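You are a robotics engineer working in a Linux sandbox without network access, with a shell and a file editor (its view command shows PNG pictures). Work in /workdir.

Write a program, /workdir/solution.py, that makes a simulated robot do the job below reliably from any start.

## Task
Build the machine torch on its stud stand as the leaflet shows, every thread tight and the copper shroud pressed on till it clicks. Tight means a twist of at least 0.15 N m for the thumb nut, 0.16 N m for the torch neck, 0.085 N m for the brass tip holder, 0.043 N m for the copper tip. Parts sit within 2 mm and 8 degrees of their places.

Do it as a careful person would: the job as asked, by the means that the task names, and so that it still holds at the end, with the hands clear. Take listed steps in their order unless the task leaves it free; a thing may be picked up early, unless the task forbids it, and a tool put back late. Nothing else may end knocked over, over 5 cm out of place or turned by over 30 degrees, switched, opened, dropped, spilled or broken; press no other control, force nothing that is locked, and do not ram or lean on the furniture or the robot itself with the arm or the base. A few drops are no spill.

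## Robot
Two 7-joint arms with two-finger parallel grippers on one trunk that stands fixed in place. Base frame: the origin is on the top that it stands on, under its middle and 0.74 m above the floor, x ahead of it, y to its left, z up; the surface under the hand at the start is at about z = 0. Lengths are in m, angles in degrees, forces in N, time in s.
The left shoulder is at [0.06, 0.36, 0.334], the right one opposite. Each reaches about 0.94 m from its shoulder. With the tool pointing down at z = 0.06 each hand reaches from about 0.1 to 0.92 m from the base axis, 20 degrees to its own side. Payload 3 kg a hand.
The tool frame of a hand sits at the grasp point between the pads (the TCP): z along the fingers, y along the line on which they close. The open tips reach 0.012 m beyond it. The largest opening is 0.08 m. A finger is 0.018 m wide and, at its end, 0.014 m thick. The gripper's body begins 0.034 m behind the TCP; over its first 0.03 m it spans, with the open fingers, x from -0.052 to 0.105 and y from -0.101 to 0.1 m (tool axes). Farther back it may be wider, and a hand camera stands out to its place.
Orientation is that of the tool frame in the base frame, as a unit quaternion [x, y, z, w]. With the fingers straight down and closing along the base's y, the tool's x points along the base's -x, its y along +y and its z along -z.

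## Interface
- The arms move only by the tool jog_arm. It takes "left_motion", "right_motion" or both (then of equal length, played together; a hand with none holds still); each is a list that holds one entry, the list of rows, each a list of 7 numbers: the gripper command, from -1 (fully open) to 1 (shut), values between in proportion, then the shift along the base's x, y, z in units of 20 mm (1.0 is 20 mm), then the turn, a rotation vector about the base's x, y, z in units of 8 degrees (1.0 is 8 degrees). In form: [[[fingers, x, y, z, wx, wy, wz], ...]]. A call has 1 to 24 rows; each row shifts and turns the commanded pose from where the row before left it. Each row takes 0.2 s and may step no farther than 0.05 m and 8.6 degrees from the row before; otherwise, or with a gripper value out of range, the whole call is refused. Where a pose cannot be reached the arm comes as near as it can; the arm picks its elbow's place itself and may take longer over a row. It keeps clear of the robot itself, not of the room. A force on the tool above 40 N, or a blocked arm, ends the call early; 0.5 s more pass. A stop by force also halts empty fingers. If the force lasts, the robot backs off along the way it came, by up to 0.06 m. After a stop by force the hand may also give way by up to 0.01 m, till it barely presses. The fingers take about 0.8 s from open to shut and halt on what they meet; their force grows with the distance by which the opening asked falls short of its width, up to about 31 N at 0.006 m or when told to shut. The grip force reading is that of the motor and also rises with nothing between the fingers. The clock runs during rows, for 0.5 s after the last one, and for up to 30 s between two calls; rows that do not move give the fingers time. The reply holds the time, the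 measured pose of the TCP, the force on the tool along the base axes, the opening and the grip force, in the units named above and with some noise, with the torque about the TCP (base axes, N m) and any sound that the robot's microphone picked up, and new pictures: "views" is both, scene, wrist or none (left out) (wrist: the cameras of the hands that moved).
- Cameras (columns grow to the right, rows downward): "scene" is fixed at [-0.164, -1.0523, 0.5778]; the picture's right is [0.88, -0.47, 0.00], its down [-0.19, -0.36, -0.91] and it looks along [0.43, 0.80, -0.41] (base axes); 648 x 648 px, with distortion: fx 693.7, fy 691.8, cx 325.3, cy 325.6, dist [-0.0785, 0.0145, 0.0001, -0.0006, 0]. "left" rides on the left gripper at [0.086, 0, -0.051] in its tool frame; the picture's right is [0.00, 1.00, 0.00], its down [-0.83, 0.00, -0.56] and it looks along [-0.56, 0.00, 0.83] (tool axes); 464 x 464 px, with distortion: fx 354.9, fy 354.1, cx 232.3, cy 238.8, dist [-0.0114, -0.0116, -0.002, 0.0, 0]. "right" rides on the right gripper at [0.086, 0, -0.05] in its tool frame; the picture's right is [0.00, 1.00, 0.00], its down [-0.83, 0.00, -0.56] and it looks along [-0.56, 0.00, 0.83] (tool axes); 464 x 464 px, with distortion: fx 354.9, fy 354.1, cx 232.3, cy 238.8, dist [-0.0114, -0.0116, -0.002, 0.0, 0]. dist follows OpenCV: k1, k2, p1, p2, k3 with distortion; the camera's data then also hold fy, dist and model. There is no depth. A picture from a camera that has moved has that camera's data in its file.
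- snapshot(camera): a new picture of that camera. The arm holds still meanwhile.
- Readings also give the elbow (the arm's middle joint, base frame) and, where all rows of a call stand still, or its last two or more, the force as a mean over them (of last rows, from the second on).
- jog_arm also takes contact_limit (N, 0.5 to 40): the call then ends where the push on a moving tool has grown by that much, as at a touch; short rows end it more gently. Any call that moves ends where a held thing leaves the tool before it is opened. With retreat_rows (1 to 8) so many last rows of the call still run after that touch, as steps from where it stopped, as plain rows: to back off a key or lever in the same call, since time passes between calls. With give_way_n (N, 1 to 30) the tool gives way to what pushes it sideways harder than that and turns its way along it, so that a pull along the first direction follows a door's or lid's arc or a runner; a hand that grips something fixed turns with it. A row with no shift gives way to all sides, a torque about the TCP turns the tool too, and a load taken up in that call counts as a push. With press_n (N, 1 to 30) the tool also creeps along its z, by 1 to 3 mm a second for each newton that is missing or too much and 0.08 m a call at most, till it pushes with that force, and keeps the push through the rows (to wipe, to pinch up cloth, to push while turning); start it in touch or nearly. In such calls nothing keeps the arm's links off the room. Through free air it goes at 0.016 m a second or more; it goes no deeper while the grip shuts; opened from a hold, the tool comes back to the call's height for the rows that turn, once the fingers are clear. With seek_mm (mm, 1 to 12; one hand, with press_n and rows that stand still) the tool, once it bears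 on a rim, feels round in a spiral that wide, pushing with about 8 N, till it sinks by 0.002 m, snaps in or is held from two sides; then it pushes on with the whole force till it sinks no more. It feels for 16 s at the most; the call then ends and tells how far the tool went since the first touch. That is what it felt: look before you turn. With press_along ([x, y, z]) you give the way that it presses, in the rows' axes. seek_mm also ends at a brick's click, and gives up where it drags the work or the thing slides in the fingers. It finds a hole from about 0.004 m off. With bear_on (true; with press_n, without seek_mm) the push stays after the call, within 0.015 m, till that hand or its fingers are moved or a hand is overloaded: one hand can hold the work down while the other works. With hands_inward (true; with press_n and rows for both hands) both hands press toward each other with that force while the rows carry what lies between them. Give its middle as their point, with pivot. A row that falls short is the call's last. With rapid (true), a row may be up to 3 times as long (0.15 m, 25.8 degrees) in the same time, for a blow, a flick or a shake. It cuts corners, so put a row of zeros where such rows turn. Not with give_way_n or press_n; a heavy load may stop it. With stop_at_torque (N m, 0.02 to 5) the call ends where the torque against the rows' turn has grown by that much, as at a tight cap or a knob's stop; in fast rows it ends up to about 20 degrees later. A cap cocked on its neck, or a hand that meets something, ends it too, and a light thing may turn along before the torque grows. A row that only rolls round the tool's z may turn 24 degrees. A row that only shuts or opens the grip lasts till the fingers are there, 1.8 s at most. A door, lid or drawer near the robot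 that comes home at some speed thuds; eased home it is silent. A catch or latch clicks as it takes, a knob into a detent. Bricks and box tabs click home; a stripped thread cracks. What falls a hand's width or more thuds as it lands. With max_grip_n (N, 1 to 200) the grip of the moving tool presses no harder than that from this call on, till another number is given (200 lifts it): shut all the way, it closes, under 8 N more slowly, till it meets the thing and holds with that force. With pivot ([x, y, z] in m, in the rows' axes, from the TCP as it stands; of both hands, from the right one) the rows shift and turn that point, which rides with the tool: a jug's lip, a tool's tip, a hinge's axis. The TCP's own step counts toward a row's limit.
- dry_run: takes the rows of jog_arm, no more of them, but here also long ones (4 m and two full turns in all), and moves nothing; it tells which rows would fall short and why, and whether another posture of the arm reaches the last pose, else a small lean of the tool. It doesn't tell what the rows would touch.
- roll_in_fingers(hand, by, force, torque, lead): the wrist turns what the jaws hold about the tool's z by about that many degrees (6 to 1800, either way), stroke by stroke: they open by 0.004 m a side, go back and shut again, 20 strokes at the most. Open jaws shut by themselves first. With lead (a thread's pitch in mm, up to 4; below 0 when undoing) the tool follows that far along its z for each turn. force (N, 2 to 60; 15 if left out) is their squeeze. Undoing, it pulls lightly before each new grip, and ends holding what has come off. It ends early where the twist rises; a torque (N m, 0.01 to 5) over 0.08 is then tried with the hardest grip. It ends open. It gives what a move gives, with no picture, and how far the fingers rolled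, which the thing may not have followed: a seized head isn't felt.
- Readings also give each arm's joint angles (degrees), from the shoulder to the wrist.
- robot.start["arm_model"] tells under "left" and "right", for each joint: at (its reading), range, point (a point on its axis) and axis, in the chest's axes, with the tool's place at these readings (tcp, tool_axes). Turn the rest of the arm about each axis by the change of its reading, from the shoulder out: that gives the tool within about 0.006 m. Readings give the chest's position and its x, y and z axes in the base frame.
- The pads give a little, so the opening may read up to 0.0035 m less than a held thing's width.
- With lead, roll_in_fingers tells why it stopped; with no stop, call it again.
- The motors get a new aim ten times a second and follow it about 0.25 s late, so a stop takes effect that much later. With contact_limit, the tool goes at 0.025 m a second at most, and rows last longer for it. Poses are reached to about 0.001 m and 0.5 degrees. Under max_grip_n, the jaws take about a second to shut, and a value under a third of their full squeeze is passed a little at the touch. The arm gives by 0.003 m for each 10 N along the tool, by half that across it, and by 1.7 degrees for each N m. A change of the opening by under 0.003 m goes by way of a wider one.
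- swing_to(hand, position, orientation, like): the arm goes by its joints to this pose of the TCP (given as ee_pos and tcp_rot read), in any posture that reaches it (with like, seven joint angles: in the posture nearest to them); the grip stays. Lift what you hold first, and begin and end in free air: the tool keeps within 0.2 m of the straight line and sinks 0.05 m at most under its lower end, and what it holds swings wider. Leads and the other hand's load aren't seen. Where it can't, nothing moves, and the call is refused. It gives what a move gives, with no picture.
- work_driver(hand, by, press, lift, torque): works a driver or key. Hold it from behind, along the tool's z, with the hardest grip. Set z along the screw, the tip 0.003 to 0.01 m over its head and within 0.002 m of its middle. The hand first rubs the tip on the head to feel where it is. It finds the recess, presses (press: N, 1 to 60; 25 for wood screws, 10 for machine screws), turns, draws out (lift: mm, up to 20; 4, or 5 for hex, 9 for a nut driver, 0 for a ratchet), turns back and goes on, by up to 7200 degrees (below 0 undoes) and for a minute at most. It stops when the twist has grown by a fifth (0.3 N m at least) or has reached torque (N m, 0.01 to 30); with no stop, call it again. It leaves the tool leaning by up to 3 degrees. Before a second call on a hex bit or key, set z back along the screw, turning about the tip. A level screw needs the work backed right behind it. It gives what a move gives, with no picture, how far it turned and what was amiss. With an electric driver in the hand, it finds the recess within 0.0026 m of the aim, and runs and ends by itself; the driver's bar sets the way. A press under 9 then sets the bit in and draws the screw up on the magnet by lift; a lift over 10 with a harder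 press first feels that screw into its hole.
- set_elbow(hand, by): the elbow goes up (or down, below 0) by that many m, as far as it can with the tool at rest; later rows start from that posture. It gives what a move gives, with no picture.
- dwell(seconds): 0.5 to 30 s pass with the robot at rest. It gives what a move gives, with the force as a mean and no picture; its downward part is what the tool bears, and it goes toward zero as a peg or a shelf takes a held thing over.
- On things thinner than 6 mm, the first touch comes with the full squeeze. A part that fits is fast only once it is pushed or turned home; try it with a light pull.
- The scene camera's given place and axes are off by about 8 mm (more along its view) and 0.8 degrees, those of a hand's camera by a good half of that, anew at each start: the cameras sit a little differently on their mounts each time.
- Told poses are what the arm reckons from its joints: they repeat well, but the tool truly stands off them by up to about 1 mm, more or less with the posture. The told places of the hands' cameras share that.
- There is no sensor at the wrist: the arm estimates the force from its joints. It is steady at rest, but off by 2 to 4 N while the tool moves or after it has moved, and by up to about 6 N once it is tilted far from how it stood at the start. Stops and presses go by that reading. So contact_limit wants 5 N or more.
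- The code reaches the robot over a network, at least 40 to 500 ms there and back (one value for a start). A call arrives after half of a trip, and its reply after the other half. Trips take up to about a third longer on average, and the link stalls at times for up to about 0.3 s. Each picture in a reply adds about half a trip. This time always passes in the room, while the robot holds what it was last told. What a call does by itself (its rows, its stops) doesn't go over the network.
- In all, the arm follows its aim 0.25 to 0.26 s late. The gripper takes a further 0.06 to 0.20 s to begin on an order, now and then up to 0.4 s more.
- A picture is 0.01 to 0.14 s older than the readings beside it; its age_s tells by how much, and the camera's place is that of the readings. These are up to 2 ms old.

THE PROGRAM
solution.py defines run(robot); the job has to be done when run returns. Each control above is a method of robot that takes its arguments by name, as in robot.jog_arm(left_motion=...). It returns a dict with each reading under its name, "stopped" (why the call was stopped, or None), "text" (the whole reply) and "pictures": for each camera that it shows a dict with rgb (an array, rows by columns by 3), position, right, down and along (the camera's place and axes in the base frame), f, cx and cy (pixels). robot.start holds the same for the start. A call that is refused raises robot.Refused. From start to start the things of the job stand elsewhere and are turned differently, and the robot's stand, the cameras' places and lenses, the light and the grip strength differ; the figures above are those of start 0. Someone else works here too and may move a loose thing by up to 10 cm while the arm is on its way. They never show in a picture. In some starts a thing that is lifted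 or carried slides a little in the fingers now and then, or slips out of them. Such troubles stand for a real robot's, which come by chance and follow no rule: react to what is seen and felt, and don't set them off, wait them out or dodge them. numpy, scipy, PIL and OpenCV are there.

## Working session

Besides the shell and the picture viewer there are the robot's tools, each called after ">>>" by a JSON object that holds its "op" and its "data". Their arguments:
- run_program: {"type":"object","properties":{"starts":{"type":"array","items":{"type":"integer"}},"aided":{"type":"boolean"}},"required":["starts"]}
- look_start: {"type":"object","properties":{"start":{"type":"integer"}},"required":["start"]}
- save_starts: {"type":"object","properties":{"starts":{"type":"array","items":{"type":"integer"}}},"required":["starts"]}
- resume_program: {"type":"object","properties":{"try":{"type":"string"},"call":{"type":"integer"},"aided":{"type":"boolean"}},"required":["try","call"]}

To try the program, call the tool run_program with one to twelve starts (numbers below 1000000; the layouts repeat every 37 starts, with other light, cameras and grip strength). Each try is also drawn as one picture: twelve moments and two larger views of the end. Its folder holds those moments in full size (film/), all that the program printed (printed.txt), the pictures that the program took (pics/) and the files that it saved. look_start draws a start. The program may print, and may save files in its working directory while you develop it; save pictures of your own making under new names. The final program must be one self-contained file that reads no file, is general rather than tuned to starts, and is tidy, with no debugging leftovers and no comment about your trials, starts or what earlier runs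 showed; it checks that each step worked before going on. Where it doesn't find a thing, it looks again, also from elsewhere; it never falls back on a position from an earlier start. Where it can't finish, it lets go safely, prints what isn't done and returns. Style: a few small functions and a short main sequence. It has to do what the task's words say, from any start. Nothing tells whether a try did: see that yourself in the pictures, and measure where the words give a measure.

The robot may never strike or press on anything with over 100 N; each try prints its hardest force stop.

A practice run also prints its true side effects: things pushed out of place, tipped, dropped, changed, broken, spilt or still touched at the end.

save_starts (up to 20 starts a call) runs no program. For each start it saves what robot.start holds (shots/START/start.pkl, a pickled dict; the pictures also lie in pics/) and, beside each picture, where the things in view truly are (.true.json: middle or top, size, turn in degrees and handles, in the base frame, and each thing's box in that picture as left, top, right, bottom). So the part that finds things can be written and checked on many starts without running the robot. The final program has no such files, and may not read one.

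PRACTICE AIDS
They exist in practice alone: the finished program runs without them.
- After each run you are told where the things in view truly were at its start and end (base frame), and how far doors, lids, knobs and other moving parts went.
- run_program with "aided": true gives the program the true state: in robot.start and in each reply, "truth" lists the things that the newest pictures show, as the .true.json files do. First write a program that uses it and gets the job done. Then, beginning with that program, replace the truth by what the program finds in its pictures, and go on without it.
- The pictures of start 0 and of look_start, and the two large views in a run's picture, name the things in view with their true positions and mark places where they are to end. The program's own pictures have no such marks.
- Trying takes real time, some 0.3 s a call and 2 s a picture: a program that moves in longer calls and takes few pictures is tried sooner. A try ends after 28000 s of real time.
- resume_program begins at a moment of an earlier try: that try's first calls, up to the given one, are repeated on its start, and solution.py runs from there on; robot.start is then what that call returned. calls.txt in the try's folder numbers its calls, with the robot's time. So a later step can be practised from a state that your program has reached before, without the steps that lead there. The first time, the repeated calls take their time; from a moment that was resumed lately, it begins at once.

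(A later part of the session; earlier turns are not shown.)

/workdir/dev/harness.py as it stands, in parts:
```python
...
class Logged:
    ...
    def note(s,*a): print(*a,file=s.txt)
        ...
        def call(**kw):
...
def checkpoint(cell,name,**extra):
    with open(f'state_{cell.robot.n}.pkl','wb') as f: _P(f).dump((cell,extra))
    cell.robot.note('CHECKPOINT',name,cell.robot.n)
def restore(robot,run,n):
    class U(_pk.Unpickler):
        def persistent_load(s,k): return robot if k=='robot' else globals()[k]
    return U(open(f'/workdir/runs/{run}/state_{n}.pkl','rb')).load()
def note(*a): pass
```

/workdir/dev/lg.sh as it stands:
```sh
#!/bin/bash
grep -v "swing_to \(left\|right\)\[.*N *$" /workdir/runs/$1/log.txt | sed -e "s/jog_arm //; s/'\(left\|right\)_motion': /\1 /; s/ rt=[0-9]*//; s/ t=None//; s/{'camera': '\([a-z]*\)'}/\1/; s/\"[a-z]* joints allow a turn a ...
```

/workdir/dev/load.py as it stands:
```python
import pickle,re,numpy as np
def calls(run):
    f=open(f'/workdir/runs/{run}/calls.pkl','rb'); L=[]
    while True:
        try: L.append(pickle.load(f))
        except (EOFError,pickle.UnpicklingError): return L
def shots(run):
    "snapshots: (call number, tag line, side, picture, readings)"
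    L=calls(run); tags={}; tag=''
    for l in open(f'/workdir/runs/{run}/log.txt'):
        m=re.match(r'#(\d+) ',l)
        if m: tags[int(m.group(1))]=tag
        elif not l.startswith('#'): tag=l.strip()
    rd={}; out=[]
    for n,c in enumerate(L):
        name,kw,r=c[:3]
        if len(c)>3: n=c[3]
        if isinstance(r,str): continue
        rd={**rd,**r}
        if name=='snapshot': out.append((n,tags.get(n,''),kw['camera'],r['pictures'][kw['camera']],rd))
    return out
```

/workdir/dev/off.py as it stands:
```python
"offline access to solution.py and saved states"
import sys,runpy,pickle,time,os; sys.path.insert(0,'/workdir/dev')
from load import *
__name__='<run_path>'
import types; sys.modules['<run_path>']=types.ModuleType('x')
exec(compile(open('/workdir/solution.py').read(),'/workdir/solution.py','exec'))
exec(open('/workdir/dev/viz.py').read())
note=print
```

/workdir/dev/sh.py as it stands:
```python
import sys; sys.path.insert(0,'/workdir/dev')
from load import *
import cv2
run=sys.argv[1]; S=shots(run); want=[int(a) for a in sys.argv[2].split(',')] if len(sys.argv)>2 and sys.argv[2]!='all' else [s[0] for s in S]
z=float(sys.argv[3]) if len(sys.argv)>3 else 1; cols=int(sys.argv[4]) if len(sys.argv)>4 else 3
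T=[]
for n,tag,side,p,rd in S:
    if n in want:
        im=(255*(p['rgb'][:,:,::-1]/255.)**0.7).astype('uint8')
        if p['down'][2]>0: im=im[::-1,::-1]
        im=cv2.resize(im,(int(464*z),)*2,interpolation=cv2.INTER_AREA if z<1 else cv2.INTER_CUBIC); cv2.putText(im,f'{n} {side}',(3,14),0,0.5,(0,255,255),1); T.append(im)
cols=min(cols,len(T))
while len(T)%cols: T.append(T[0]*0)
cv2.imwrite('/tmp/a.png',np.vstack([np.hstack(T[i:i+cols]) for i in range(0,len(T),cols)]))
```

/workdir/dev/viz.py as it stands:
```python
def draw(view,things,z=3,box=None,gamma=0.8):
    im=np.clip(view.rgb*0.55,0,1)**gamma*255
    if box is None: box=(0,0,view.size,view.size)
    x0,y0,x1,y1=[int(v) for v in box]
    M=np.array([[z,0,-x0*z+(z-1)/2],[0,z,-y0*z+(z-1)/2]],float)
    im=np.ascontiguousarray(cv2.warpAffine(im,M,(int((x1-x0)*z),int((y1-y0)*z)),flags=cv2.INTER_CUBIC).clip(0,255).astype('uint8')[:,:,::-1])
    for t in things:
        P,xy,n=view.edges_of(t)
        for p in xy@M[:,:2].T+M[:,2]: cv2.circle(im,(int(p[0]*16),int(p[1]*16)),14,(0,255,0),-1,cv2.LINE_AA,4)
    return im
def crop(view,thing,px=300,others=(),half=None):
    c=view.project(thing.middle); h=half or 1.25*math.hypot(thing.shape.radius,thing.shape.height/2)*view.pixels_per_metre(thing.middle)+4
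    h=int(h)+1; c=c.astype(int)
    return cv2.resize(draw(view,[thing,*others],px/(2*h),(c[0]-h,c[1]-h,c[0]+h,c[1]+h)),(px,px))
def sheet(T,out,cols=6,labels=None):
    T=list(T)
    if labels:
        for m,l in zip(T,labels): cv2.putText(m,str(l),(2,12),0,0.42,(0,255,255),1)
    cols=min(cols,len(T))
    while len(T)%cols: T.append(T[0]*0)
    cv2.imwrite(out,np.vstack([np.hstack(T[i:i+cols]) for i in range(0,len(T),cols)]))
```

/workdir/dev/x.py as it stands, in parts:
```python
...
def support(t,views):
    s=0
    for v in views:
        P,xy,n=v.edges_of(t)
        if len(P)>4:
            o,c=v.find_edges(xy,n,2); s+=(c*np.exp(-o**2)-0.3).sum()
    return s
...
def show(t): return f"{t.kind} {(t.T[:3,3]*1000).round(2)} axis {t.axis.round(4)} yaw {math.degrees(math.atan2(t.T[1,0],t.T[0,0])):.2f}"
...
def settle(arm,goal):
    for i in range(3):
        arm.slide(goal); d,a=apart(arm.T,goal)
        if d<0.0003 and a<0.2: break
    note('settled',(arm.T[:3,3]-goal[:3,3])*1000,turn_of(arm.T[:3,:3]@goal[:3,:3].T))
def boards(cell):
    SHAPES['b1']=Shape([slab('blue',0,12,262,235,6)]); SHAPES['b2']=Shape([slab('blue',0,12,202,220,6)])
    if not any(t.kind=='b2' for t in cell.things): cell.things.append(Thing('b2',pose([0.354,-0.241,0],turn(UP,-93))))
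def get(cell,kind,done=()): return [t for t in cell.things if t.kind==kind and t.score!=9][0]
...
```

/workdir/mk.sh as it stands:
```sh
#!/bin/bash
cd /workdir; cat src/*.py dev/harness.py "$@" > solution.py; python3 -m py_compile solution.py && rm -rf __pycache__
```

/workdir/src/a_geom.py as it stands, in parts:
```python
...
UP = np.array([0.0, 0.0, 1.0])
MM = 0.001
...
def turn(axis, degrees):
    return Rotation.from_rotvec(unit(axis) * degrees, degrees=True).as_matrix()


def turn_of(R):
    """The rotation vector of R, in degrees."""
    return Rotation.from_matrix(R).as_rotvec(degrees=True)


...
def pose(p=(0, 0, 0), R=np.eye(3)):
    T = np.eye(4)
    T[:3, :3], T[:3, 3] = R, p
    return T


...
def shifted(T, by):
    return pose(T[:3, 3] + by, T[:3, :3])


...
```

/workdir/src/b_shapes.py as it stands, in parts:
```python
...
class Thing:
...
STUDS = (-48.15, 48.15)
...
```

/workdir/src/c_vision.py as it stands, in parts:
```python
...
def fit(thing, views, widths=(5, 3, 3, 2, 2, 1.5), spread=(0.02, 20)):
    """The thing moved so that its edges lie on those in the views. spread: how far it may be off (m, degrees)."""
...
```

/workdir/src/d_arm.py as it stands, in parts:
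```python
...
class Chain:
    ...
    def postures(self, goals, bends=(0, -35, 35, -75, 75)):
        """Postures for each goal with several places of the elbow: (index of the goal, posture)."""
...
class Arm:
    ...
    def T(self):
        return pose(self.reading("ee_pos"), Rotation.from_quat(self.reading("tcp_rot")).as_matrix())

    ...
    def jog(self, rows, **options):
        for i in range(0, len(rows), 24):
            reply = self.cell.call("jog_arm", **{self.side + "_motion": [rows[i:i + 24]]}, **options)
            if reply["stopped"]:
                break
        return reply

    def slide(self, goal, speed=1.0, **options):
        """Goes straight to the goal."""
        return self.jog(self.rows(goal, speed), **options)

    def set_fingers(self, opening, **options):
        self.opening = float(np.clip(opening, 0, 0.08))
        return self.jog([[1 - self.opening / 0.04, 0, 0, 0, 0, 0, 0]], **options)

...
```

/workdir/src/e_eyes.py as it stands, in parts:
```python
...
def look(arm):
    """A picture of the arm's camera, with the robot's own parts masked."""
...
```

>>> {"op": "resume_program", "data": {"try": "010_start24", "call": 288}}

```text
start 24: the program ran to its end; ended at 627 s after 30 calls; force stops 0; side effects: none; picture: runs/011_start24/film.png
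truly, at the start (base frame, m): insulating plate middle [0.26, 0.215, 0.023], turned -90.0 degrees; spring housing middle [0.17, 0.107, 0.008], turned 95.0 degrees; die spring middle [0.367, 0.13, 0.012], turned 51.0 degrees; die spring middle [0.485, 0.312, 0.012], turned -151.0 degrees; die spring middle [0.365, 0.439, 0.012], turned 25.0 degrees; die spring middle [0.249, 0.441, 0.012], turned 112.0 degrees; neck plate middle [0.335, 0.269, 0.031], turned -84.0 degrees; insulator ring middle [0.186, 0.001, 0.005], turned 175.0 degrees; gas diffuser middle [0.369, -0.297, 0.022], turned 152.0 degrees; thumb nut middle [0.352, -0.052, 0.008], turned -20.0 degrees; thumb nut middle [0.43, -0.044, 0.008], turned 2.0 degrees; torch neck middle [0.191, -0.06, 0.043], turned -162.0 degrees; brass tip holder middle [0.413, -0.263, 0.024], turned -171.0 degrees; copper tip middle [0.189, -0.147, 0.015], turned -98.0 degrees; copper shroud middle [0.189, -0.24, 0.029], turned -60.0 degrees; leaflet middle [0.635, 0.037, 0.133], turned -94.0 degrees
truly, at the end (base frame, m): insulating plate middle [0.29, 0.019, 0.026], turned -90.0 degrees; spring housing middle [0.29, 0.021, 0.038], turned -90.0 degrees; neck plate middle [0.289, 0.019, 0.065], turned -90.0 degrees; insulator ring middle [0.186, 0.001, 0.005], turned 175.0 degrees; gas diffuser middle [0.369, -0.297, 0.022], turned 152.0 degrees; thumb nut middle [0.352, -0.052, 0.008], turned -20.0 degrees; thumb nut middle [0.29, -0.028, 0.077], turned -30.0 degrees; torch neck middle [0.191, -0.06, 0.043], turned -162.0 degrees; brass tip holder middle [0.413, -0.263, 0.024], turned -171.0 degrees; copper tip middle [0.189, -0.147, 0.015], turned -98.0 degrees; copper shroud middle [0.189, -0.24, 0.029], turned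 -60.0 degrees; blue neck board middle [0.354, -0.241, 0.011], turned -93.0 degrees; blue plate board middle [0.343, 0.269, 0.013], turned -90.0 degrees; leaflet middle [0.635, 0.037, 0.133], turned -94.0 degrees
```

```bash
cd /workdir && dev/lg.sh 011_start24 530 | grep -v "^room\|^ [ 0-9]" ; python3 dev/sh.py 011_start24 all 0.7 4
```

```text
LOOK thumb nut
#296 snapshot left   
#298 snapshot left   
truth thumb nut [430. -44.   0.] axis [0. 0. 1.] yaw 2.00
fit thumb nut [431.6  -42.56   0.1 ] axis [-0.1246 -0.0557  0.9906] yaw -2.11
#299 t=511.0 {left 1x[0.153, 0.0, 0.0, 0.0, 0.0, 0.0, 0.0]} p=[0.435, -0.0464, 0.0807] F=[-1.4, 1.0, -0.4] M=[-0.03, -0.16, -0.05] g=0.0344 0.1N   
GRASP 0.0055302982228725974
#301 snapshot left   
pre thumb nut [430.48 -42.65   0.02] axis [ 0. -0.  1.] yaw -1.93
#302 t=514.3 {left 2x[0.153, -0.007, -0.001, -1.109, -0.013, 0.006, 0.018]} p=[0.4301, -0.0428, 0.023] F=[0.4, 0.5, -1.2] M=[-0.11, 0.06, -0.01] g=0.0344 0.0N   
#303 t=515.4 {left 1x[0.153, 0.031, -0.007, -0.273, 0.019, 0.007, -0.048], contact_limit: 8} p=[0.4313, -0.0426, 0.018] F=[-0.2, 0.8, -0.2] M=[-0.08, 0.01, 0.04] g=0.0344 0.1N   
#304 t=517.3 {left 1x[1.0, 0.0, 0.0, 0.0, 0.0, 0.0, 0.0], max_grip_n: 15} p=[0.4313, -0.0425, 0.0179] F=[0.5, 1.3, -0.6] M=[-0.1, 0.08, 0.06] g=0.021 13.0N   
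#305 snapshot left   
#306 t=519.1 {left 2x[1.0, 0.0, 0.0, 1.5, 0.0, 0.0, 0.0]} p=[0.4307, -0.0433, 0.0774] F=[1.1, -0.8, -1.1] M=[0.07, 0.11, -0.11] g=0.021 13.7N   
HELD thumb nut [-0.16  0.   17.87] axis [ 0.0053  0.0021 -1.    ] yaw -45.24
#307 snapshot left   
#309 t=522.5 {left 1x[1.0, 0.023, -0.01, -1.297, -0.0, 0.01, 0.029]} p=[0.29, -0.0284, 0.1063] F=[-0.3, 0.9, -0.7] M=[-0.14, -0.03, 0.09] g=0.021 13.0N   
#310 t=523.6 {left 1x[1.0, 0.003, 0.015, 0.008, 0.003, -0.01, -0.043]} p=[0.291, -0.0281, 0.1063] F=[-1.7, 1.2, -0.4] M=[-0.08, -0.22, -0.05] g=0.021 13.0N   
#311 t=524.6 {left 1x[1.0, -0.047, -0.0, 0.008, 0.003, -0.01, 0.029]} p=[0.2897, -0.0282, 0.1077] F=[0.6, 0.8, -1.4] M=[-0.03, -0.01, -0.06] g=0.021 12.9N   
settled [-0.3573 -0.0972  1.2397] [ 0.0003 -0.0799 -0.2283]
#312 snapshot left   
CHECKPOINT hover nut 312
#313 t=526.8 {left 1x[1.0, 0.018, 0.005, -1.262, -0.0, 0.01, 0.029], contact_limit: 5} p=[0.2898, -0.0278, 0.0987] F=[0.3, 0.6, 1.2] M=[-0.08, -0.06, -0.12] g=0.021 12.9N STOP 1 (left hand): TOUCH  
DEPTH [-0.2573  0.3028 -3.7603]
#314 snapshot left   
CHECKPOINT nut touches 314
#315 t=576.4 roll_in_fingers {hand: left, by: 720, force: 15, torque: 0.17, lead: 1.0} p=[0.2901, -0.0268, 0.0959] F=[0.7, 0.2, -0.9] M=[0.1, 0.05, -0.12] g=0.0338 0.0N  {fingers rolled: 720.0, strokes: 5} 
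DEPTH [ 0.0427  1.3028 -6.5603]
#316 snapshot left   
#317 t=626.0 roll_in_fingers {hand: left, by: 720, force: 15, torque: 0.17, lead: 1.0} p=[0.2901, -0.0275, 0.0954] F=[-0.9, 0.5, -0.5] M=[0.07, -0.11, -0.06] g=0.0328 0.0N  {fingers rolled: 720.0, strokes: 5} 
DEPTH [ 0.0427  0.6028 -7.0603]
#318 snapshot left   
```

View /tmp/a.png

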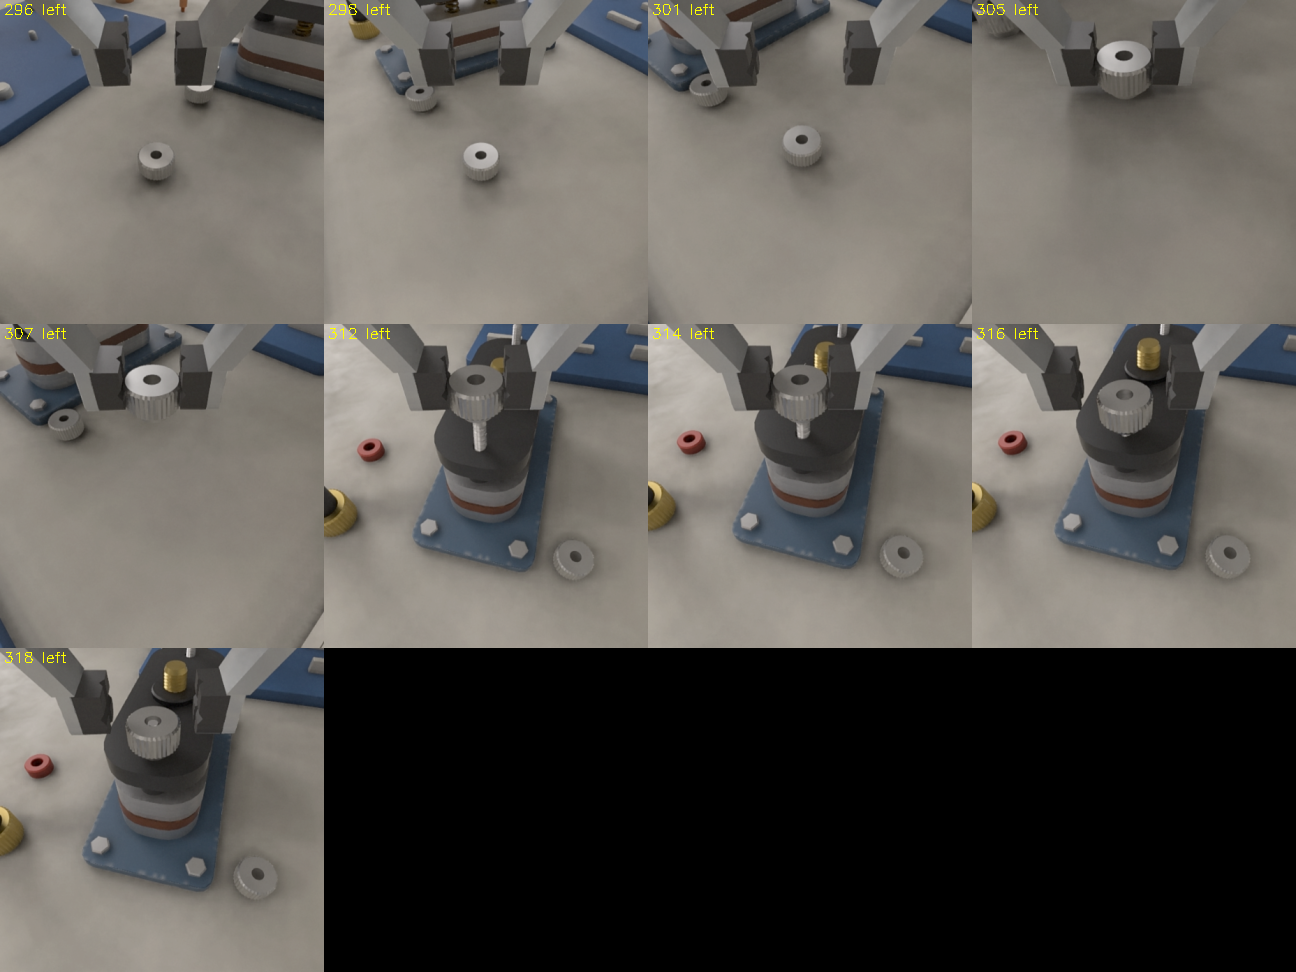

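```bash
cd /workdir && cat >> dev/off.py <<'E'
def views_of(run,cell,ns=None):
    out={}
    for n,tag,side,p,rd in shots(run):
        if ns is None or n in ns:
            cell.readings.update(rd); arm=[a for a in cell.arms if a.side==side][0]
            cell.call=lambda *a,**k:{'pictures':{side:p}}
            out[n]=look(arm); out[n].tool=arm.T; out[n].gap=arm.gap
    del cell.call
    return out
E
cat > /tmp/t.py <<'E'
exec(open('/workdir/dev/off.py').read())
cell,_=restore(None,'011_start24',314); L,R=cell.arms; boards(cell)
st=get(cell,'stand'); V=views_of('011_start24',cell); T=[]
for n in (312,314,316,318):
    H=[fit(Thing('thumb nut',st.T@pose([STUDS[0]*MM,0,z*MM])),[V[n]],(3,2,2,1.5),(1e-4,1e-4,0.01,1e-3,1e-3,1e-3)) for z in range(66,92,2)]
    t=max(H,key=lambda h:support(h,[V[n]])); print(n,show(t),(V[n].tool[2,3]-t.T[2,3])*1000); T.append(crop(V[n],t,300,half=70))
    T[-1][cv2.resize(V[n].free[:1,:1],(300,300))<0]=0
m=draw(V[316],[],1.0); m[V[316].free<0.5]=m[V[316].free<0.5]//2+np.uint8([0,0,100])
sheet(T+[cv2.resize(m,(300,300))],'/tmp/a.png',5)
E
python3 /tmp/t.py; python3 - <<'E'
import sys; sys.path.insert(0,'/workdir/dev')
from load import *
for c in calls('011_start24'):
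    if c[0]=='roll_in_fingers': print(c[2]['text'][:900])
E
```

```text
312 thumb nut [290.05 -28.05  89.77] axis [ 0.     -0.0001  1.    ] yaw 90.01 17.934786719819268
314 thumb nut [290.03 -28.04  81.65] axis [0. 0. 1.] yaw 90.01 17.048417015514143
316 thumb nut [290.   -28.05  73.75] axis [-0.  0.  1.] yaw 90.01 22.148344951959498
318 thumb nut [290.02 -28.05  71.56] axis [0. 0. 1.] yaw 90.01 23.840675694460508
time_s: 576.4
left_ee_pos: [0.2901, -0.0268, 0.0959]
left_tcp_rot: [0.791, -0.612, -0.002, 0.002]
left_wrist_force: [0.7, 0.2, -0.9]
left_mean force: [0.72, -0.05, -0.73]
left_moment: [0.1, 0.05, -0.12]
left_finger_gap: 0.0338
left_grasp_force: 0.0
left_joint angles: [9.9, 16.7, 44.8, 145.6, -27.7, 25.2, -176.4]
left_elbow: [0.195, 0.277, 0.6201]
right_ee_pos: [0.1585, -0.7282, 0.4905]
right_tcp_rot: [0.258, 0.965, -0.039, 0.021]
right_wrist_force: [0.9, -0.9, -1.5]
right_mean force: [0.72, -0.95, -1.3]
right_moment: [0.1, -0.01, 0.0]
right_finger_gap: 0.0578
right_grasp_force: 0.1
right_joint angles: [-76.7, -35.2, 1.3, 130.1, 0.7, 80.0, -45.8]
right_elbow: [0.0361, -0.2479, 0.6401]
chest position: [-0.0001, -0.0001, 0.3339]
chest axes: [[1.0, 0.0, 0.0], [0.0, 1.0, 0.0], [0.0, 0.0, 1.0]]
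fingers rolled: 720.0
strokes: 5
time_s: 626.0
left_ee_pos: [0.2901, -0.0275, 0.0954]
left_tcp_rot: [0.788, -0.616, 0.0, 0.001]
left_wrist_force: [-0.9, 0.5, -0.5]
left_mean force: [-0.62, 0.27, -0.61]
left_moment: [0.07, -0.11, -0.06]
left_finger_gap: 0.0328
left_grasp_force: 0.0
left_joint angles: [-4.4, 23.6, 57.4, 144.1, -42.6, 29.6, -166.6]
left_elbow: [0.232, 0.303, 0.606]
right_ee_pos: [0.1585, -0.7282, 0.4905]
right_tcp_rot: [0.258, 0.965, -0.039, 0.021]
right_wrist_force: [1.1, 1.1, -0.2]
right_mean force: [1.29, 1.03, -0.23]
right_moment: [-0.07, 0.03, -0.06]
right_finger_gap: 0.0578
right_grasp_force: 0.1
right_joint angles: [-76.7, -35.2, 1.3, 130.1, 0.7, 80.0, -45.8]
right_elbow: [0.0349, -0.2481, 0.6401]
chest position: [-0.0001, -0.0001, 0.3339]
chest axes: [[1.0, 0.0, 0.0], [0.0, 1.0, 0.0], [0.0, 0.0, 1.0]]
fingers rolled: 720.0
strokes: 5
```

View /tmp/a.png

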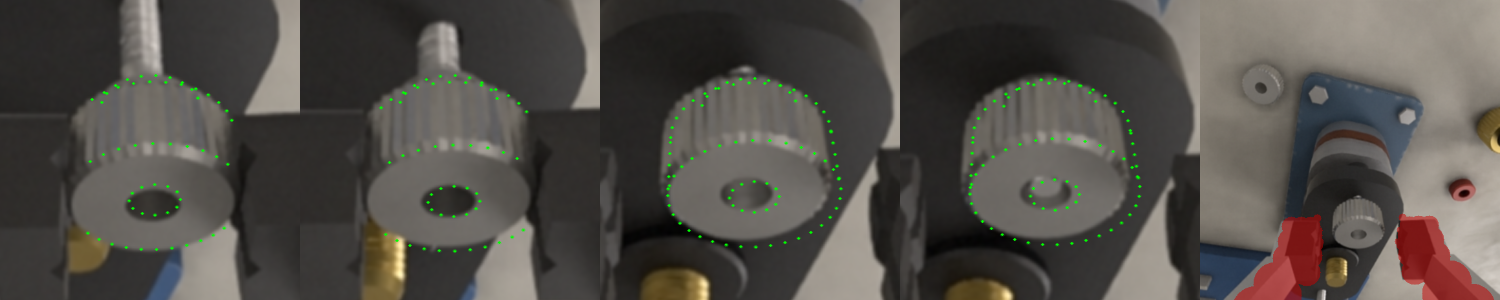

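```bash
cd /workdir && cat >> dev/x.py <<'E'
def twist(arm,deg,lead=0,per=24,still=0,**o):
    n=math.ceil(abs(deg)/per); z=arm.T[:3,2]
    rows=[[1-arm.opening/0.04,*(z*lead*MM*deg/360/n/0.02).tolist(),*(z*deg/n/8).tolist()]]*n+[[1-arm.opening/0.04,0,0,0,0,0,0]]*still
    R0=arm.T[:3,:3]; r=arm.jog(rows,**o); note('   turned',round(turn_of(arm.T[:3,:3]@R0.T)@z,1),'q',arm.q); return r
E
cat > dev/e5.py <<'E'
def run(robot):
    robot=Logged(robot,314); cell,ex=restore(robot,'011_start24',314); L,R=cell.arms; boards(cell); A=L
    note(A.q,A.chain.low,A.chain.high,[l for l in robot.start['text'].split('\n') if 'allow' in l])
    w=0.021
    twist(A,40,4,stop_at_torque=0.1)
    for k in range(4):
        A.set_fingers(w+0.008); twist(A,-240); A.set_fingers(0,max_grip_n=15)
        twist(A,240,4,stop_at_torque=0.1); look(A)
    A.set_fingers(w+0.008); twist(A,-240); A.set_fingers(0,max_grip_n=15); twist(A,100,4,stop_at_torque=0.1)
    checkpoint(cell,'nearly')
    for k in range(20): twist(A,10,4,per=5)
    look(A)
E
./mk.sh dev/x.py dev/e5.py
```

```text
(no output)
```

>>> {"op": "resume_program", "data": {"try": "011_start24", "call": 314}}

```text
start 24: the program ran to its end; ended at 602 s after 46 calls; force stops 0; side effects: mount nut is still touched; picture: runs/012_start24/film.png
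truly, at the start (base frame, m): insulating plate middle [0.26, 0.215, 0.023], turned -90.0 degrees; spring housing middle [0.17, 0.107, 0.008], turned 95.0 degrees; die spring middle [0.367, 0.13, 0.012], turned 51.0 degrees; die spring middle [0.485, 0.312, 0.012], turned -151.0 degrees; die spring middle [0.365, 0.439, 0.012], turned 25.0 degrees; die spring middle [0.249, 0.441, 0.012], turned 112.0 degrees; neck plate middle [0.335, 0.269, 0.031], turned -84.0 degrees; insulator ring middle [0.186, 0.001, 0.005], turned 175.0 degrees; gas diffuser middle [0.369, -0.297, 0.022], turned 152.0 degrees; thumb nut middle [0.352, -0.052, 0.008], turned -20.0 degrees; thumb nut middle [0.43, -0.044, 0.008], turned 2.0 degrees; torch neck middle [0.191, -0.06, 0.043], turned -162.0 degrees; brass tip holder middle [0.413, -0.263, 0.024], turned -171.0 degrees; copper tip middle [0.189, -0.147, 0.015], turned -98.0 degrees; copper shroud middle [0.189, -0.24, 0.029], turned -60.0 degrees; leaflet middle [0.635, 0.037, 0.133], turned -94.0 degrees
truly, at the end (base frame, m): insulating plate middle [0.29, 0.019, 0.026], turned -90.0 degrees; spring housing middle [0.29, 0.021, 0.038], turned -90.0 degrees; neck plate middle [0.289, 0.019, 0.065], turned -90.0 degrees; insulator ring middle [0.186, 0.001, 0.005], turned 175.0 degrees; gas diffuser middle [0.369, -0.297, 0.022], turned 152.0 degrees; thumb nut middle [0.352, -0.052, 0.008], turned -20.0 degrees; thumb nut middle [0.29, -0.028, 0.078], turned 146.0 degrees; torch neck middle [0.191, -0.06, 0.043], turned -162.0 degrees; brass tip holder middle [0.413, -0.263, 0.024], turned -171.0 degrees; copper tip middle [0.189, -0.147, 0.015], turned -98.0 degrees; copper shroud middle [0.189, -0.24, 0.029], turned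 -60.0 degrees; blue neck board middle [0.354, -0.241, 0.011], turned -93.0 degrees; blue plate board middle [0.343, 0.269, 0.013], turned -90.0 degrees; leaflet middle [0.635, 0.037, 0.133], turned -94.0 degrees
```

```bash
cd /workdir && dev/lg.sh 012_start24 330 | grep -v snapshot | sed 's/{left //; s/0\.0, 0\.0, //' | paste -sd' ' | sed 's/ #/\n#/g' | cut -c1-260
```

```text
[  56.    10.7    3.1  147.    -1.    22.1 -195. ] [-164.  -99. -164.    6. -164.  -33. -209.] [164.  99. 164. 174. 164. 179. 119.] []
#315 t=529.4 2x[1.0, -0.0, -0.0, -0.011, -0.005, -0.015, -2.5], stop_at_torque: 0.1} p=[0.2898, -0.028, 0.0988] F=[0.8, 1.5, -0.4] M=[-0.06, 0.15, -0.14] g=0.021 13.3N       turned 40.1 q [  -1.3   20.8   55.1  144.7  -38.    28.3 -208.5]
#316 t=531.2 1x[0.275, 0.0, 0.0, 0.0, 0.0]} p=[0.29, -0.0279, 0.0989] F=[0.4, 0.8, -0.4] M=[-0.1, 0.08, -0.12] g=0.029 0.1N   
#317 t=534.0 10x[0.275, -0.0, -0.003, 0.005, 3.0]} p=[0.2905, -0.0283, 0.0987] F=[1.1, -0.6, -0.3] M=[0.18, 0.2, -0.06] g=0.029 0.0N       turned 119.6 q [ 40.4  11.5  17.4 146.4  -8.1  23.   10.5]
#318 t=535.7 1x[1.0, 0.0, 0.0, 0.0, 0.0], max_grip_n: 15} p=[0.2907, -0.0282, 0.0985] F=[2.6, 1.5, -0.7] M=[-0.07, -0.02, -0.06] g=0.0207 16.6N   
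#319 t=538.6 10x[1.0, --0.013, -0.011, 0.006, -3.0], stop_at_torque: 0.1} p=[0.2902, -0.0268, 0.0972] F=[1.6, 4.9, 6.5] M=[-0.03, -0.08, 0.04] g=0.0207 16.1N       turned -119.5 q [  -5.5   23.8   58.7  144.   -43.3   30.5 -205.5]
#321 t=540.9 1x[0.275, 0.0, 0.0, 0.0, 0.0]} p=[0.2902, -0.0269, 0.0971] F=[0.3, -1.1, -0.9] M=[0.04, -0.1, -0.03] g=0.0287 0.0N   
#322 t=543.8 10x[0.275, -0.0, --0.002, -0.008, 3.0]} p=[0.2897, -0.0281, 0.0956] F=[0.3, 0.9, -0.8] M=[0.04, -0.01, -0.01] g=0.0287 0.0N       turned 119.3 q [ 38.3  12.   19.3 146.5 -10.6  22.6  12.4]
#323 t=545.5 1x[1.0, 0.0, 0.0, 0.0, 0.0], max_grip_n: 15} p=[0.2905, -0.028, 0.096] F=[0.1, 0.9, -0.1] M=[-0.04, -0.11, -0.04] g=0.0208 12.6N   
#324 t=548.4 10x[1.0, -0.013, 0.003, 0.005, -3.0], stop_at_torque: 0.1} p=[0.2903, -0.0272, 0.0946] F=[0.6, 5.3, 7.3] M=[-0.04, -0.1, 0.05] g=0.0208 13.4N       turned -119.8 q [  -6.2   25.3   59.1  143.6  -45.4   31.2 -203.8]
#326 t=550.6 1x[0.275, 0.0, 0.0, 0.0, 0.0]} p=[0.2902, -0.0273, 0.0945] F=[0.6, 1.1, 0.7] M=[-0.17, 0.02, -0.03] g=0.0288 0.1N   
#327 t=553.5 10x[0.275, 0.0, -0.006, -0.01, 3.0]} p=[0.2899, -0.0283, 0.0924] F=[1.1, 0.6, 0.1] M=[-0.03, 0.18, -0.08] g=0.0288 0.0N       turned 119.3 q [ 38.1  12.8  19.4 146.  -11.1  23.   12.7]
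#328 t=555.2 1x[1.0, 0.0, 0.0, 0.0, 0.0], max_grip_n: 15} p=[0.2904, -0.0282, 0.0924] F=[4.4, 2.0, -0.6] M=[-0.06, 0.17, -0.04] g=0.021 12.6N   
#329 t=558.1 10x[1.0, --0.013, -0.01, 0.032, -3.0], stop_at_torque: 0.1} p=[0.2905, -0.0272, 0.0917] F=[2.0, 6.5, 5.1] M=[0.02, 0.02, -0.15] g=0.021 12.6N       turned -120.0 q [  -6.    26.3   59.   143.   -46.9   32.3 -202.7]
#331 t=560.4 1x[0.275, 0.0, 0.0, 0.0, 0.0]} p=[0.2905, -0.0273, 0.0916] F=[0.9, 0.0, -0.6] M=[0.05, -0.04, -0.09] g=0.029 0.0N   
#332 t=563.2 10x[0.275, 0.0, -0.002, -0.048, 3.0]} p=[0.29, -0.0282, 0.0898] F=[-0.5, -0.5, -0.9] M=[0.1, -0.13, -0.09] g=0.029 0.0N       turned 119.2 q [ 37.8  13.3  19.7 145.8 -11.7  22.9  13.2]
#333 t=564.9 1x[1.0, 0.0, 0.0, 0.0, 0.0], max_grip_n: 15} p=[0.2905, -0.028, 0.0897] F=[0.4, 0.6, -0.7] M=[-0.06, -0.03, -0.14] g=0.021 12.7N   
#334 t=567.8 10x[1.0, --0.013, -0.021, 0.038, -3.0], stop_at_torque: 0.1} p=[0.2904, -0.0271, 0.089] F=[-0.6, 7.1, 7.8] M=[-0.1, -0.12, -0.01] g=0.021 12.9N       turned -119.5 q [  -7.3   28.3   59.8  142.6  -48.6   33.1 -202.2]
#336 t=570.1 1x[0.275, 0.0, 0.0, 0.0, 0.0]} p=[0.2904, -0.0272, 0.0889] F=[1.2, 0.2, -0.7] M=[-0.05, 0.08, -0.08] g=0.029 0.0N   
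#337 t=573.0 10x[0.275, 0.0, -0.039, -0.039, 2.999]} p=[0.2902, -0.0276, 0.0864] F=[1.1, 0.3, -0.3] M=[-0.07, 0.04, -0.01] g=0.029 0.0N       turned 118.8 q [ 37.4  13.9  19.8 145.8 -11.5  22.3  13. ]
#338 t=574.7 1x[1.0, 0.0, 0.0, 0.0, 0.0], max_grip_n: 15} p=[0.2903, -0.0276, 0.0867] F=[0.7, 0.4, -0.6] M=[-0.09, -0.01, -0.04] g=0.021 13.1N   
#339 t=576.5 5x[1.0, --0.011, -0.031, 0.027, -2.5], stop_at_torque: 0.1} p=[0.2901, -0.0276, 0.0865] F=[0.0, 0.5, 2.8] M=[-0.06, 0.11, -0.11] g=0.021 13.3N       turned 100.6 q [ 18.1  16.9  37.  145.1 -25.3  24.2 -78.1] CHECKPOINT nearly 339
#340 t=577.8 2x[1.0, --0.003, -0.004, 0.008, -0.625]} p=[0.2901, -0.0275, 0.0864] F=[-0.7, 0.9, 3.2] M=[0.02, 0.03, -0.15] g=0.021 12.7N       turned 9.5 q [ 15.9  17.4  39.  145.  -26.5  24.5 -86.9]
#341 t=579.1 2x[1.0, --0.003, -0.007, 0.005, -0.625]} p=[0.2901, -0.0275, 0.0863] F=[-0.3, 0.3, 2.7] M=[0.1, -0.04, -0.03] g=0.021 12.8N       turned 9.9 q [ 14.   17.9  40.6 145.  -28.4  24.5 -95.4]
#342 t=580.4 2x[1.0, --0.003, -0.005, 0.004, -0.625]} p=[0.2901, -0.0275, 0.0862] F=[1.2, 0.4, 3.4] M=[0.07, 0.18, -0.11] g=0.021 12.7N       turned 10.2 q [  13.7   18.1   40.9  144.8  -29.    24.9 -105.2]
#343 t=581.7 2x[1.0, --0.003, -0.005, 0.006, -0.625]} p=[0.2901, -0.0275, 0.0862] F=[-1.5, 1.1, 3.2] M=[0.01, -0.02, -0.06] g=0.021 12.9N       turned 9.9 q [  11.9   18.6   42.6  144.7  -30.9   25.3 -113.7]
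#344 t=583.0 2x[1.0, --0.003, -0.003, 0.007, -0.625]} p=[0.2901, -0.0274, 0.0861] F=[-0.3, 1.7, 4.6] M=[-0.03, 0.18, -0.14] g=0.021 12.8N       turned 10.0 q [   9.6   19.4   44.5  144.5  -32.4   25.9 -122.6]
#345 t=584.3 2x[1.0, --0.003, -0.005, 0.007, -0.625]} p=[0.2901, -0.0274, 0.0861] F=[-0.9, 2.7, 7.4] M=[0.01, -0.04, -0.03] g=0.021 13.1N       turned 9.8 q [   7.8   20.1   46.2  144.3  -34.4   26.4 -131. ]
#346 t=585.5 2x[1.0, --0.003, -0.004, 0.008, -0.625]} p=[0.2901, -0.0274, 0.086] F=[-1.1, 3.8, 7.4] M=[0.0, 0.03, 0.02] g=0.021 12.8N       turned 10.1 q [   5.7   21.    48.   144.   -36.2   27.1 -139.9]
#347 t=586.8 2x[1.0, --0.003, -0.003, 0.008, -0.625]} p=[0.2901, -0.0274, 0.0859] F=[-0.4, 5.0, 7.3] M=[0.05, -0.13, -0.08] g=0.021 12.5N       turned 9.7 q [   4.    21.9   49.6  143.7  -38.2   28.1 -148.2]
#348 t=588.1 2x[1.0, --0.003, -0.003, 0.011, -0.625]} p=[0.2902, -0.0275, 0.0859] F=[-1.7, 2.4, 7.2] M=[0.1, -0.05, 0.0] g=0.021 13.3N       turned 10.5 q [   2.    22.9   51.4  143.5  -40.3   28.7 -157.1]
#349 t=589.4 2x[1.0, --0.003, -0.002, 0.01, -0.625]} p=[0.2902, -0.0274, 0.0859] F=[-1.5, 2.9, 6.8] M=[0.11, -0.05, -0.09] g=0.021 13.0N       turned 10.0 q [  -0.1   24.1   53.2  143.3  -42.1   29.6 -166. ]
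#350 t=590.7 2x[1.0, --0.003, -0.005, 0.01, -0.625]} p=[0.2901, -0.0275, 0.0858] F=[-1.7, 2.4, 6.5] M=[-0.01, -0.11, -0.1] g=0.021 12.4N       turned 9.8 q [  -1.9   25.3   54.9  143.   -44.1   30.5 -174.5]
#351 t=592.0 2x[1.0, --0.003, -0.006, 0.01, -0.625]} p=[0.2902, -0.0275, 0.0858] F=[-1.5, 3.9, 7.4] M=[-0.02, 0.01, 0.08] g=0.021 12.4N       turned 9.7 q [  -3.6   26.4   56.4  142.8  -46.1   31.4 -182.9]
#352 t=593.2 2x[1.0, --0.003, -0.005, 0.011, -0.625]} p=[0.2902, -0.0275, 0.0857] F=[-0.9, 4.6, 9.0] M=[-0.1, -0.02, -0.02] g=0.021 12.8N       turned 10.3 q [  -5.4   27.9   58.   142.5  -48.1   32.5 -192. ]
#353 t=594.5 2x[1.0, --0.003, -0.007, 0.009, -0.625]} p=[0.2902, -0.0275, 0.0856] F=[0.1, 4.0, 9.4] M=[0.13, 0.03, -0.05] g=0.021 12.6N       turned 9.8 q [  -6.8   29.2   59.4  142.2  -50.    33.6 -200.6]
#354 t=595.8 2x[1.0, --0.003, -0.006, 0.011, -0.625]} p=[0.2902, -0.0276, 0.0855] F=[-0.2, 3.3, 8.5] M=[0.02, 0.05, -0.18] g=0.021 12.7N       turned 10.0 q [ -10.8   33.4   63.2  141.5  -55.5   37.2 -207. ]
#355 t=597.1 2x[1.0, --0.003, -0.004, 0.012, -0.625]} p=[0.2902, -0.0276, 0.0856] F=[1.3, 4.6, 8.6] M=[-0.04, -0.03, -0.04] g=0.021 13.0N       turned 9.9 q [ -20.6   51.1   73.2  139.5  -71.5   52.4 -208.6]
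#356 t=598.4 2x[1.0, --0.003, -0.004, 0.012, -0.625]} p=[0.2904, -0.0277, 0.0857] F=[-0.7, 5.5, 6.9] M=[0.01, -0.03, 0.01] g=0.021 13.2N  {left hand out of reach, approached as far as the arm can: row 2 (row 2: joint 7 at its end (1 is at the shoulder); short 
#357 t=599.5 2x[1.0, --0.003, -0.007, 0.009, -0.625]} p=[0.2904, -0.0277, 0.0856] F=[-0.2, 6.5, 8.2] M=[0.0, -0.06, 0.0] g=0.021 13.6N  {left hand out of reach, approached as far as the arm can: row 1 (row 1: joint 7 at its end (1 is at the shoulder); short by
#358 t=600.6 2x[1.0, --0.003, -0.007, 0.011, -0.625]} p=[0.2904, -0.0277, 0.0856] F=[-1.4, 6.0, 7.8] M=[0.02, -0.11, -0.04] g=0.021 12.9N  {left hand out of reach, approached as far as the arm can: row 1 (row 1: joint 7 at its end (1 is at the shoulder); short
#359 t=601.6 2x[1.0, --0.003, -0.007, 0.011, -0.625]} p=[0.2904, -0.0278, 0.0856] F=[-1.4, 6.8, 6.9] M=[-0.13, -0.09, -0.09] g=0.021 13.3N  {left hand out of reach, approached as far as the arm can: row 1 (row 1: joint 7 at its end (1 is at the shoulder); shor
```

```bash
cd /workdir && cat > /tmp/t.py <<'E'
exec(open('/workdir/dev/off.py').read())
cell,_=restore(None,'011_start24',314); L,R=cell.arms; boards(cell)
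st=get(cell,'stand'); V=views_of('011_start24',cell,(314,)); V.update(views_of('012_start24',cell)); T=[]
for n,v in V.items():
    H=[fit(Thing('thumb nut',pose([*v.tool[:2,3],z*MM])),[v],(3,2,2,1.5),(1e-4,1e-4,0.01,1e-3,1e-3,1e-3)) for z in range(66,92,2)]
    t=max(H,key=lambda h:support(h,[v])); print(n,show(t),(v.tool[2,3]-t.T[2,3])*1000); T.append(crop(v,t,250,half=90))
sheet(T,'/tmp/a.png',6)
E
python3 /tmp/t.py
```

```text
314 thumb nut [289.81 -27.8   80.36] axis [-0.  0.  1.] yaw -0.00 18.336277419803178
320 thumb nut [290.2  -26.79  73.59] axis [-0.  0.  1.] yaw -0.00 23.613534168198864
325 thumb nut [290.35 -27.23  72.42] axis [ 0. -0.  1.] yaw 0.00 22.180338921360093
330 thumb nut [290.55 -27.23  72.  ] axis [ 0. -0.  1.] yaw 0.00 19.695391354337204
335 thumb nut [290.41 -27.1   81.82] axis [ 0. -0.  1.] yaw 0.00 7.184335671369141
360 thumb nut [290.41 -27.82  70.65] axis [-0.  0.  1.] yaw 0.00 14.949324186165722
```

View /tmp/a.png

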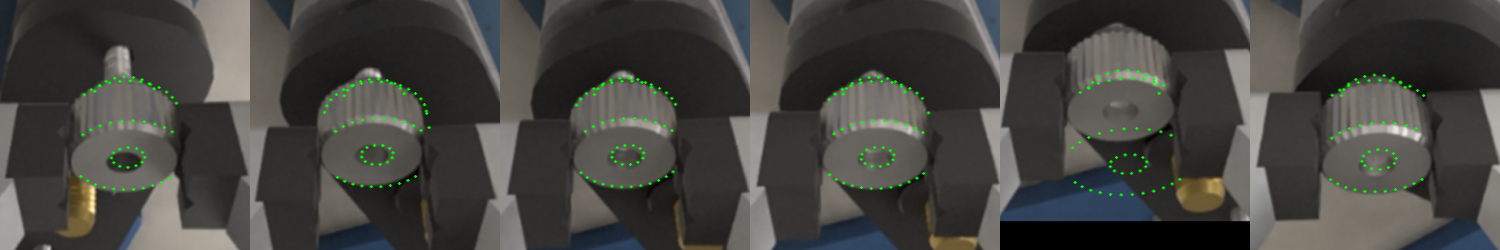

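```bash
cd /workdir && cat >> dev/x.py <<'E'
def mz(arm,n=12):
    M=[arm.cell.call('jog_arm',**{arm.side+'_motion':[[[1-arm.opening/0.04,0,0,0,0,0,0]]]})[arm.side+'_moment'] for i in range(n)]
    M=np.array(M); note('   MZ',M.mean(0),M.std(0))
E
cat > dev/e5.py <<'E'
def run(robot):
    robot=Logged(robot,339); cell,ex=restore(robot,'012_start24',339); L,R=cell.arms; boards(cell); A=L
    A.set_fingers(0.029); mz(A)
    for k in range(2):
        r=cell.call('roll_in_fingers',hand=A.side,by=1800,force=15,torque=0.18,lead=1.0); look(A)
        if r['stopped'] or r['fingers rolled']<1790: break
    A.opening=A.gap; checkpoint(cell,'tight')
    twist(A,-60); twist(A,10); mz(A)
    A.set_fingers(0,max_grip_n=15); mz(A)
    for k in range(5): twist(A,2); mz(A,8)
    twist(A,20,per=5); mz(A,8); look(A)
E
./mk.sh dev/x.py dev/e5.py
```

```text
(no output)
```

>>> {"op": "resume_program", "data": {"try": "012_start24", "call": 339}}

```text
start 24: the program ran to its end; ended at 746 s after 97 calls; force stops 0; side effects: mount nut is still touched; picture: runs/013_start24/film.png
truly, at the start (base frame, m): insulating plate middle [0.26, 0.215, 0.023], turned -90.0 degrees; spring housing middle [0.17, 0.107, 0.008], turned 95.0 degrees; die spring middle [0.367, 0.13, 0.012], turned 51.0 degrees; die spring middle [0.485, 0.312, 0.012], turned -151.0 degrees; die spring middle [0.365, 0.439, 0.012], turned 25.0 degrees; die spring middle [0.249, 0.441, 0.012], turned 112.0 degrees; neck plate middle [0.335, 0.269, 0.031], turned -84.0 degrees; insulator ring middle [0.186, 0.001, 0.005], turned 175.0 degrees; gas diffuser middle [0.369, -0.297, 0.022], turned 152.0 degrees; thumb nut middle [0.352, -0.052, 0.008], turned -20.0 degrees; thumb nut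 middle [0.43, -0.044, 0.008], turned 2.0 degrees; torch neck middle [0.191, -0.06, 0.043], turned -162.0 degrees; brass tip holder middle [0.413, -0.263, 0.024], turned -171.0 degrees; copper tip middle [0.189, -0.147, 0.015], turned -98.0 degrees; copper shroud middle [0.189, -0.24, 0.029], turned -60.0 degrees; leaflet middle [0.635, 0.037, 0.133], turned -94.0 degrees
truly, at the end (base frame, m): insulating plate middle [0.29, 0.019, 0.026], turned -90.0 degrees; spring housing middle [0.29, 0.021, 0.038], turned -90.0 degrees; neck plate middle [0.289, 0.019, 0.065], turned -90.0 degrees; insulator ring middle [0.186, 0.001, 0.005], turned 175.0 degrees; gas diffuser middle [0.369, -0.297, 0.022], turned 152.0 degrees; thumb nut middle [0.352, -0.052, 0.008], turned -20.0 degrees; thumb nut middle [0.29, -0.028, 0.076], turned -40.0 degrees; torch neck middle [0.191, -0.06, 0.043], turned -162.0 degrees; brass tip holder middle [0.413, -0.263, 0.024], turned -171.0 degrees; copper tip middle [0.189, -0.147, 0.015], turned -98.0 degrees; copper shroud middle [0.189, -0.24, 0.029], turned -60.0 degrees; blue neck board middle [0.354, -0.241, 0.011], turned -93.0 degrees; blue plate board middle [0.343, 0.269, 0.013], turned -90.0 degrees; leaflet middle [0.635, 0.037, 0.133], turned -94.0 degrees
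```

```bash
cd /workdir && dev/lg.sh 013_start24 430 | grep -v "snapshot\| 0.0, 0.0, 0.0, 0.0, 0.0, 0.0\]} " ; python3 - <<'E'
import sys; sys.path.insert(0,'/workdir/dev')
from load import *
for c in calls('013_start24'):
    if c[0]=='roll_in_fingers': print([l for l in c[2]['text'].split('\n') if not l.startswith(('left_','right_','chest'))],c[2]['stopped'])
E
```

```text
   MZ [-0.0442  0.0383 -0.1317] [0.0421 0.054  0.0172]
#353 t=654.7 roll_in_fingers {hand: left, by: 1800, force: 15, torque: 0.18, lead: 1.0} p=[0.2903, -0.0274, 0.0862] F=[0.9, 0.7, -0.6] M=[-0.07, 0.08, -0.22] g=0.033 0.0N  {fingers rolled: 1040.0, strokes: 7} 
CHECKPOINT tight 354
#355 t=656.9 {left 3x[0.175, 0.0, -0.0, 0.0, 0.02, -0.041, 2.5]} p=[0.2905, -0.0275, 0.0855] F=[0.9, 0.3, -0.3] M=[-0.08, 0.18, -0.11] g=0.033 0.1N   
   turned -60.4 q [  -3.7   26.6   56.5  142.7  -46.4   31.6 -143.1]
#356 t=658.0 {left 1x[0.175, -0.0, 0.0, -0.0, -0.007, 0.024, -1.25]} p=[0.2903, -0.0272, 0.0855] F=[0.6, 0.8, -1.3] M=[-0.06, 0.07, -0.07] g=0.033 0.0N   
   turned 10.6 q [  -5.5   27.7   58.   142.8  -48.9   31.9 -152. ]
   MZ [ 0.0867  0.0883 -0.055 ] [0.0876 0.0261 0.0132]
#369 t=672.6 {left 1x[1.0, 0.0, 0.0, 0.0, 0.0, 0.0, 0.0], max_grip_n: 15} p=[0.2902, -0.0272, 0.0854] F=[0.4, 0.2, -1.8] M=[0.09, 0.1, -0.06] g=0.0215 12.6N   
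   MZ [ 0.1092  0.09   -0.0517] [0.0236 0.0231 0.0134]
#382 t=686.8 {left 1x[1.0, -0.0, 0.0, -0.0, -0.001, 0.003, -0.25]} p=[0.2902, -0.0272, 0.0854] F=[0.2, 0.3, -1.0] M=[-0.1, 0.1, -0.12] g=0.0215 12.3N   
   turned 2.1 q [  -5.7   27.9   58.2  142.7  -49.2   32.1 -153.6]
   MZ [-0.0675  0.04   -0.1212] [0.0192 0.0384 0.006 ]
#391 t=696.5 {left 1x[1.0, -0.0, 0.0, -0.0, -0.001, 0.003, -0.25]} p=[0.2902, -0.0272, 0.0854] F=[-0.9, 1.1, -0.3] M=[-0.12, -0.16, -0.06] g=0.0215 12.2N   
   turned 1.7 q [  -5.9   28.3   58.6  142.5  -49.3   32.8 -155.3]
   MZ [-0.1238 -0.215  -0.075 ] [0.0245 0.0409 0.0071]
#400 t=706.2 {left 1x[1.0, -0.0, 0.0, -0.0, -0.001, 0.004, -0.25]} p=[0.2903, -0.0272, 0.0854] F=[0.5, 0.6, -0.8] M=[0.03, -0.09, -0.16] g=0.0215 12.7N   
   turned 2.4 q [  -6.3   28.6   58.9  142.4  -49.8   33.  -157.3]
   MZ [-0.0163 -0.085  -0.105 ] [0.0291 0.0312 0.0087]
#409 t=716.0 {left 1x[1.0, -0.0, 0.0, -0.0, -0.001, 0.004, -0.25]} p=[0.2902, -0.0272, 0.0854] F=[0.9, 0.4, -0.1] M=[-0.07, -0.01, -0.03] g=0.0215 12.7N   
   turned 1.9 q [  -6.6   28.8   59.1  142.4  -50.2   33.2 -158.9]
   MZ [-0.0325  0.0713 -0.0863] [0.0315 0.0701 0.0149]
#418 t=725.8 {left 1x[1.0, -0.0, 0.0, -0.0, -0.001, 0.004, -0.25]} p=[0.2903, -0.0272, 0.0854] F=[0.3, -0.8, -1.3] M=[0.13, -0.11, -0.06] g=0.0215 12.5N   
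   turned 2.0 q [  -6.8   29.    59.4  142.4  -50.5   33.4 -160.7]
   MZ [ 0.155  -0.05   -0.0975] [0.02   0.0328 0.012 ]
#427 t=736.1 {left 4x[1.0, -0.0, 0.0, -0.0, -0.001, 0.011, -0.625]} p=[0.2903, -0.0272, 0.0854] F=[-0.8, -1.3, -0.6] M=[0.06, -0.1, -0.07] g=0.0215 12.5N   
   turned 20.1 q [  -9.6   31.8   62.   141.9  -54.3   35.7 -178.4]
   MZ [ 0.06   -0.0312 -0.0362] [0.0212 0.0209 0.0099]
['time_s: 654.7', 'fingers rolled: 1040.0', 'strokes: 7'] None
```

```bash
cd /workdir && cat >> dev/x.py <<'E'
def recentre(arm,q7=100):
    "open fingers: elbow back to the middle, wrist wound back"
    T=arm.T; best=None
    goals=np.array([T@pose(R=turn(UP,a)) for a in range(0,360,10)]); i,Q=arm.chain.postures(goals,(-12,))
    k=np.argmin(np.abs(Q[:,6]-q7)); G=goals[i[k]]
    arm.slide(shifted(T,0.03*UP)); arm.cell.call('swing_to',hand=arm.side,position=(G[:3,3]+0.03*UP).tolist(),like=Q[k].tolist(),orientation=Rotation.from_matrix(G[:3,:3]).as_quat().tolist())
    settle(arm,G); note(arm.q)
def profile(arm,n,step,per=5):
    for k in range(n):
        z=arm.T[:3,2]; m=math.ceil(step/per)
        r=arm.jog([[1,0,0,0,*(z*step/m/8).tolist()]]*m)
        note('   P',(k+1)*step,r[arm.side+'_moment'][2],r[arm.side+'_finger_gap'],r[arm.side+'_wrist_force'],r['stopped'] or '',[l for l in r['text'].split('\n') if 'sound' in l or 'heard' in l])
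E
cat > dev/e5.py <<'E'
def run(robot):
    robot=Logged(robot,354); cell,ex=restore(robot,'013_start24',354); L,R=cell.arms; boards(cell); A=L
    recentre(A); look(A)
    A.set_fingers(0,max_grip_n=15); profile(A,27,10); look(A)
    A.set_fingers(0.03); twist(A,-270); A.set_fingers(0,max_grip_n=200); profile(A,27,10); look(A)
E
./mk.sh dev/x.py dev/e5.py
```

```text
(no output)
```

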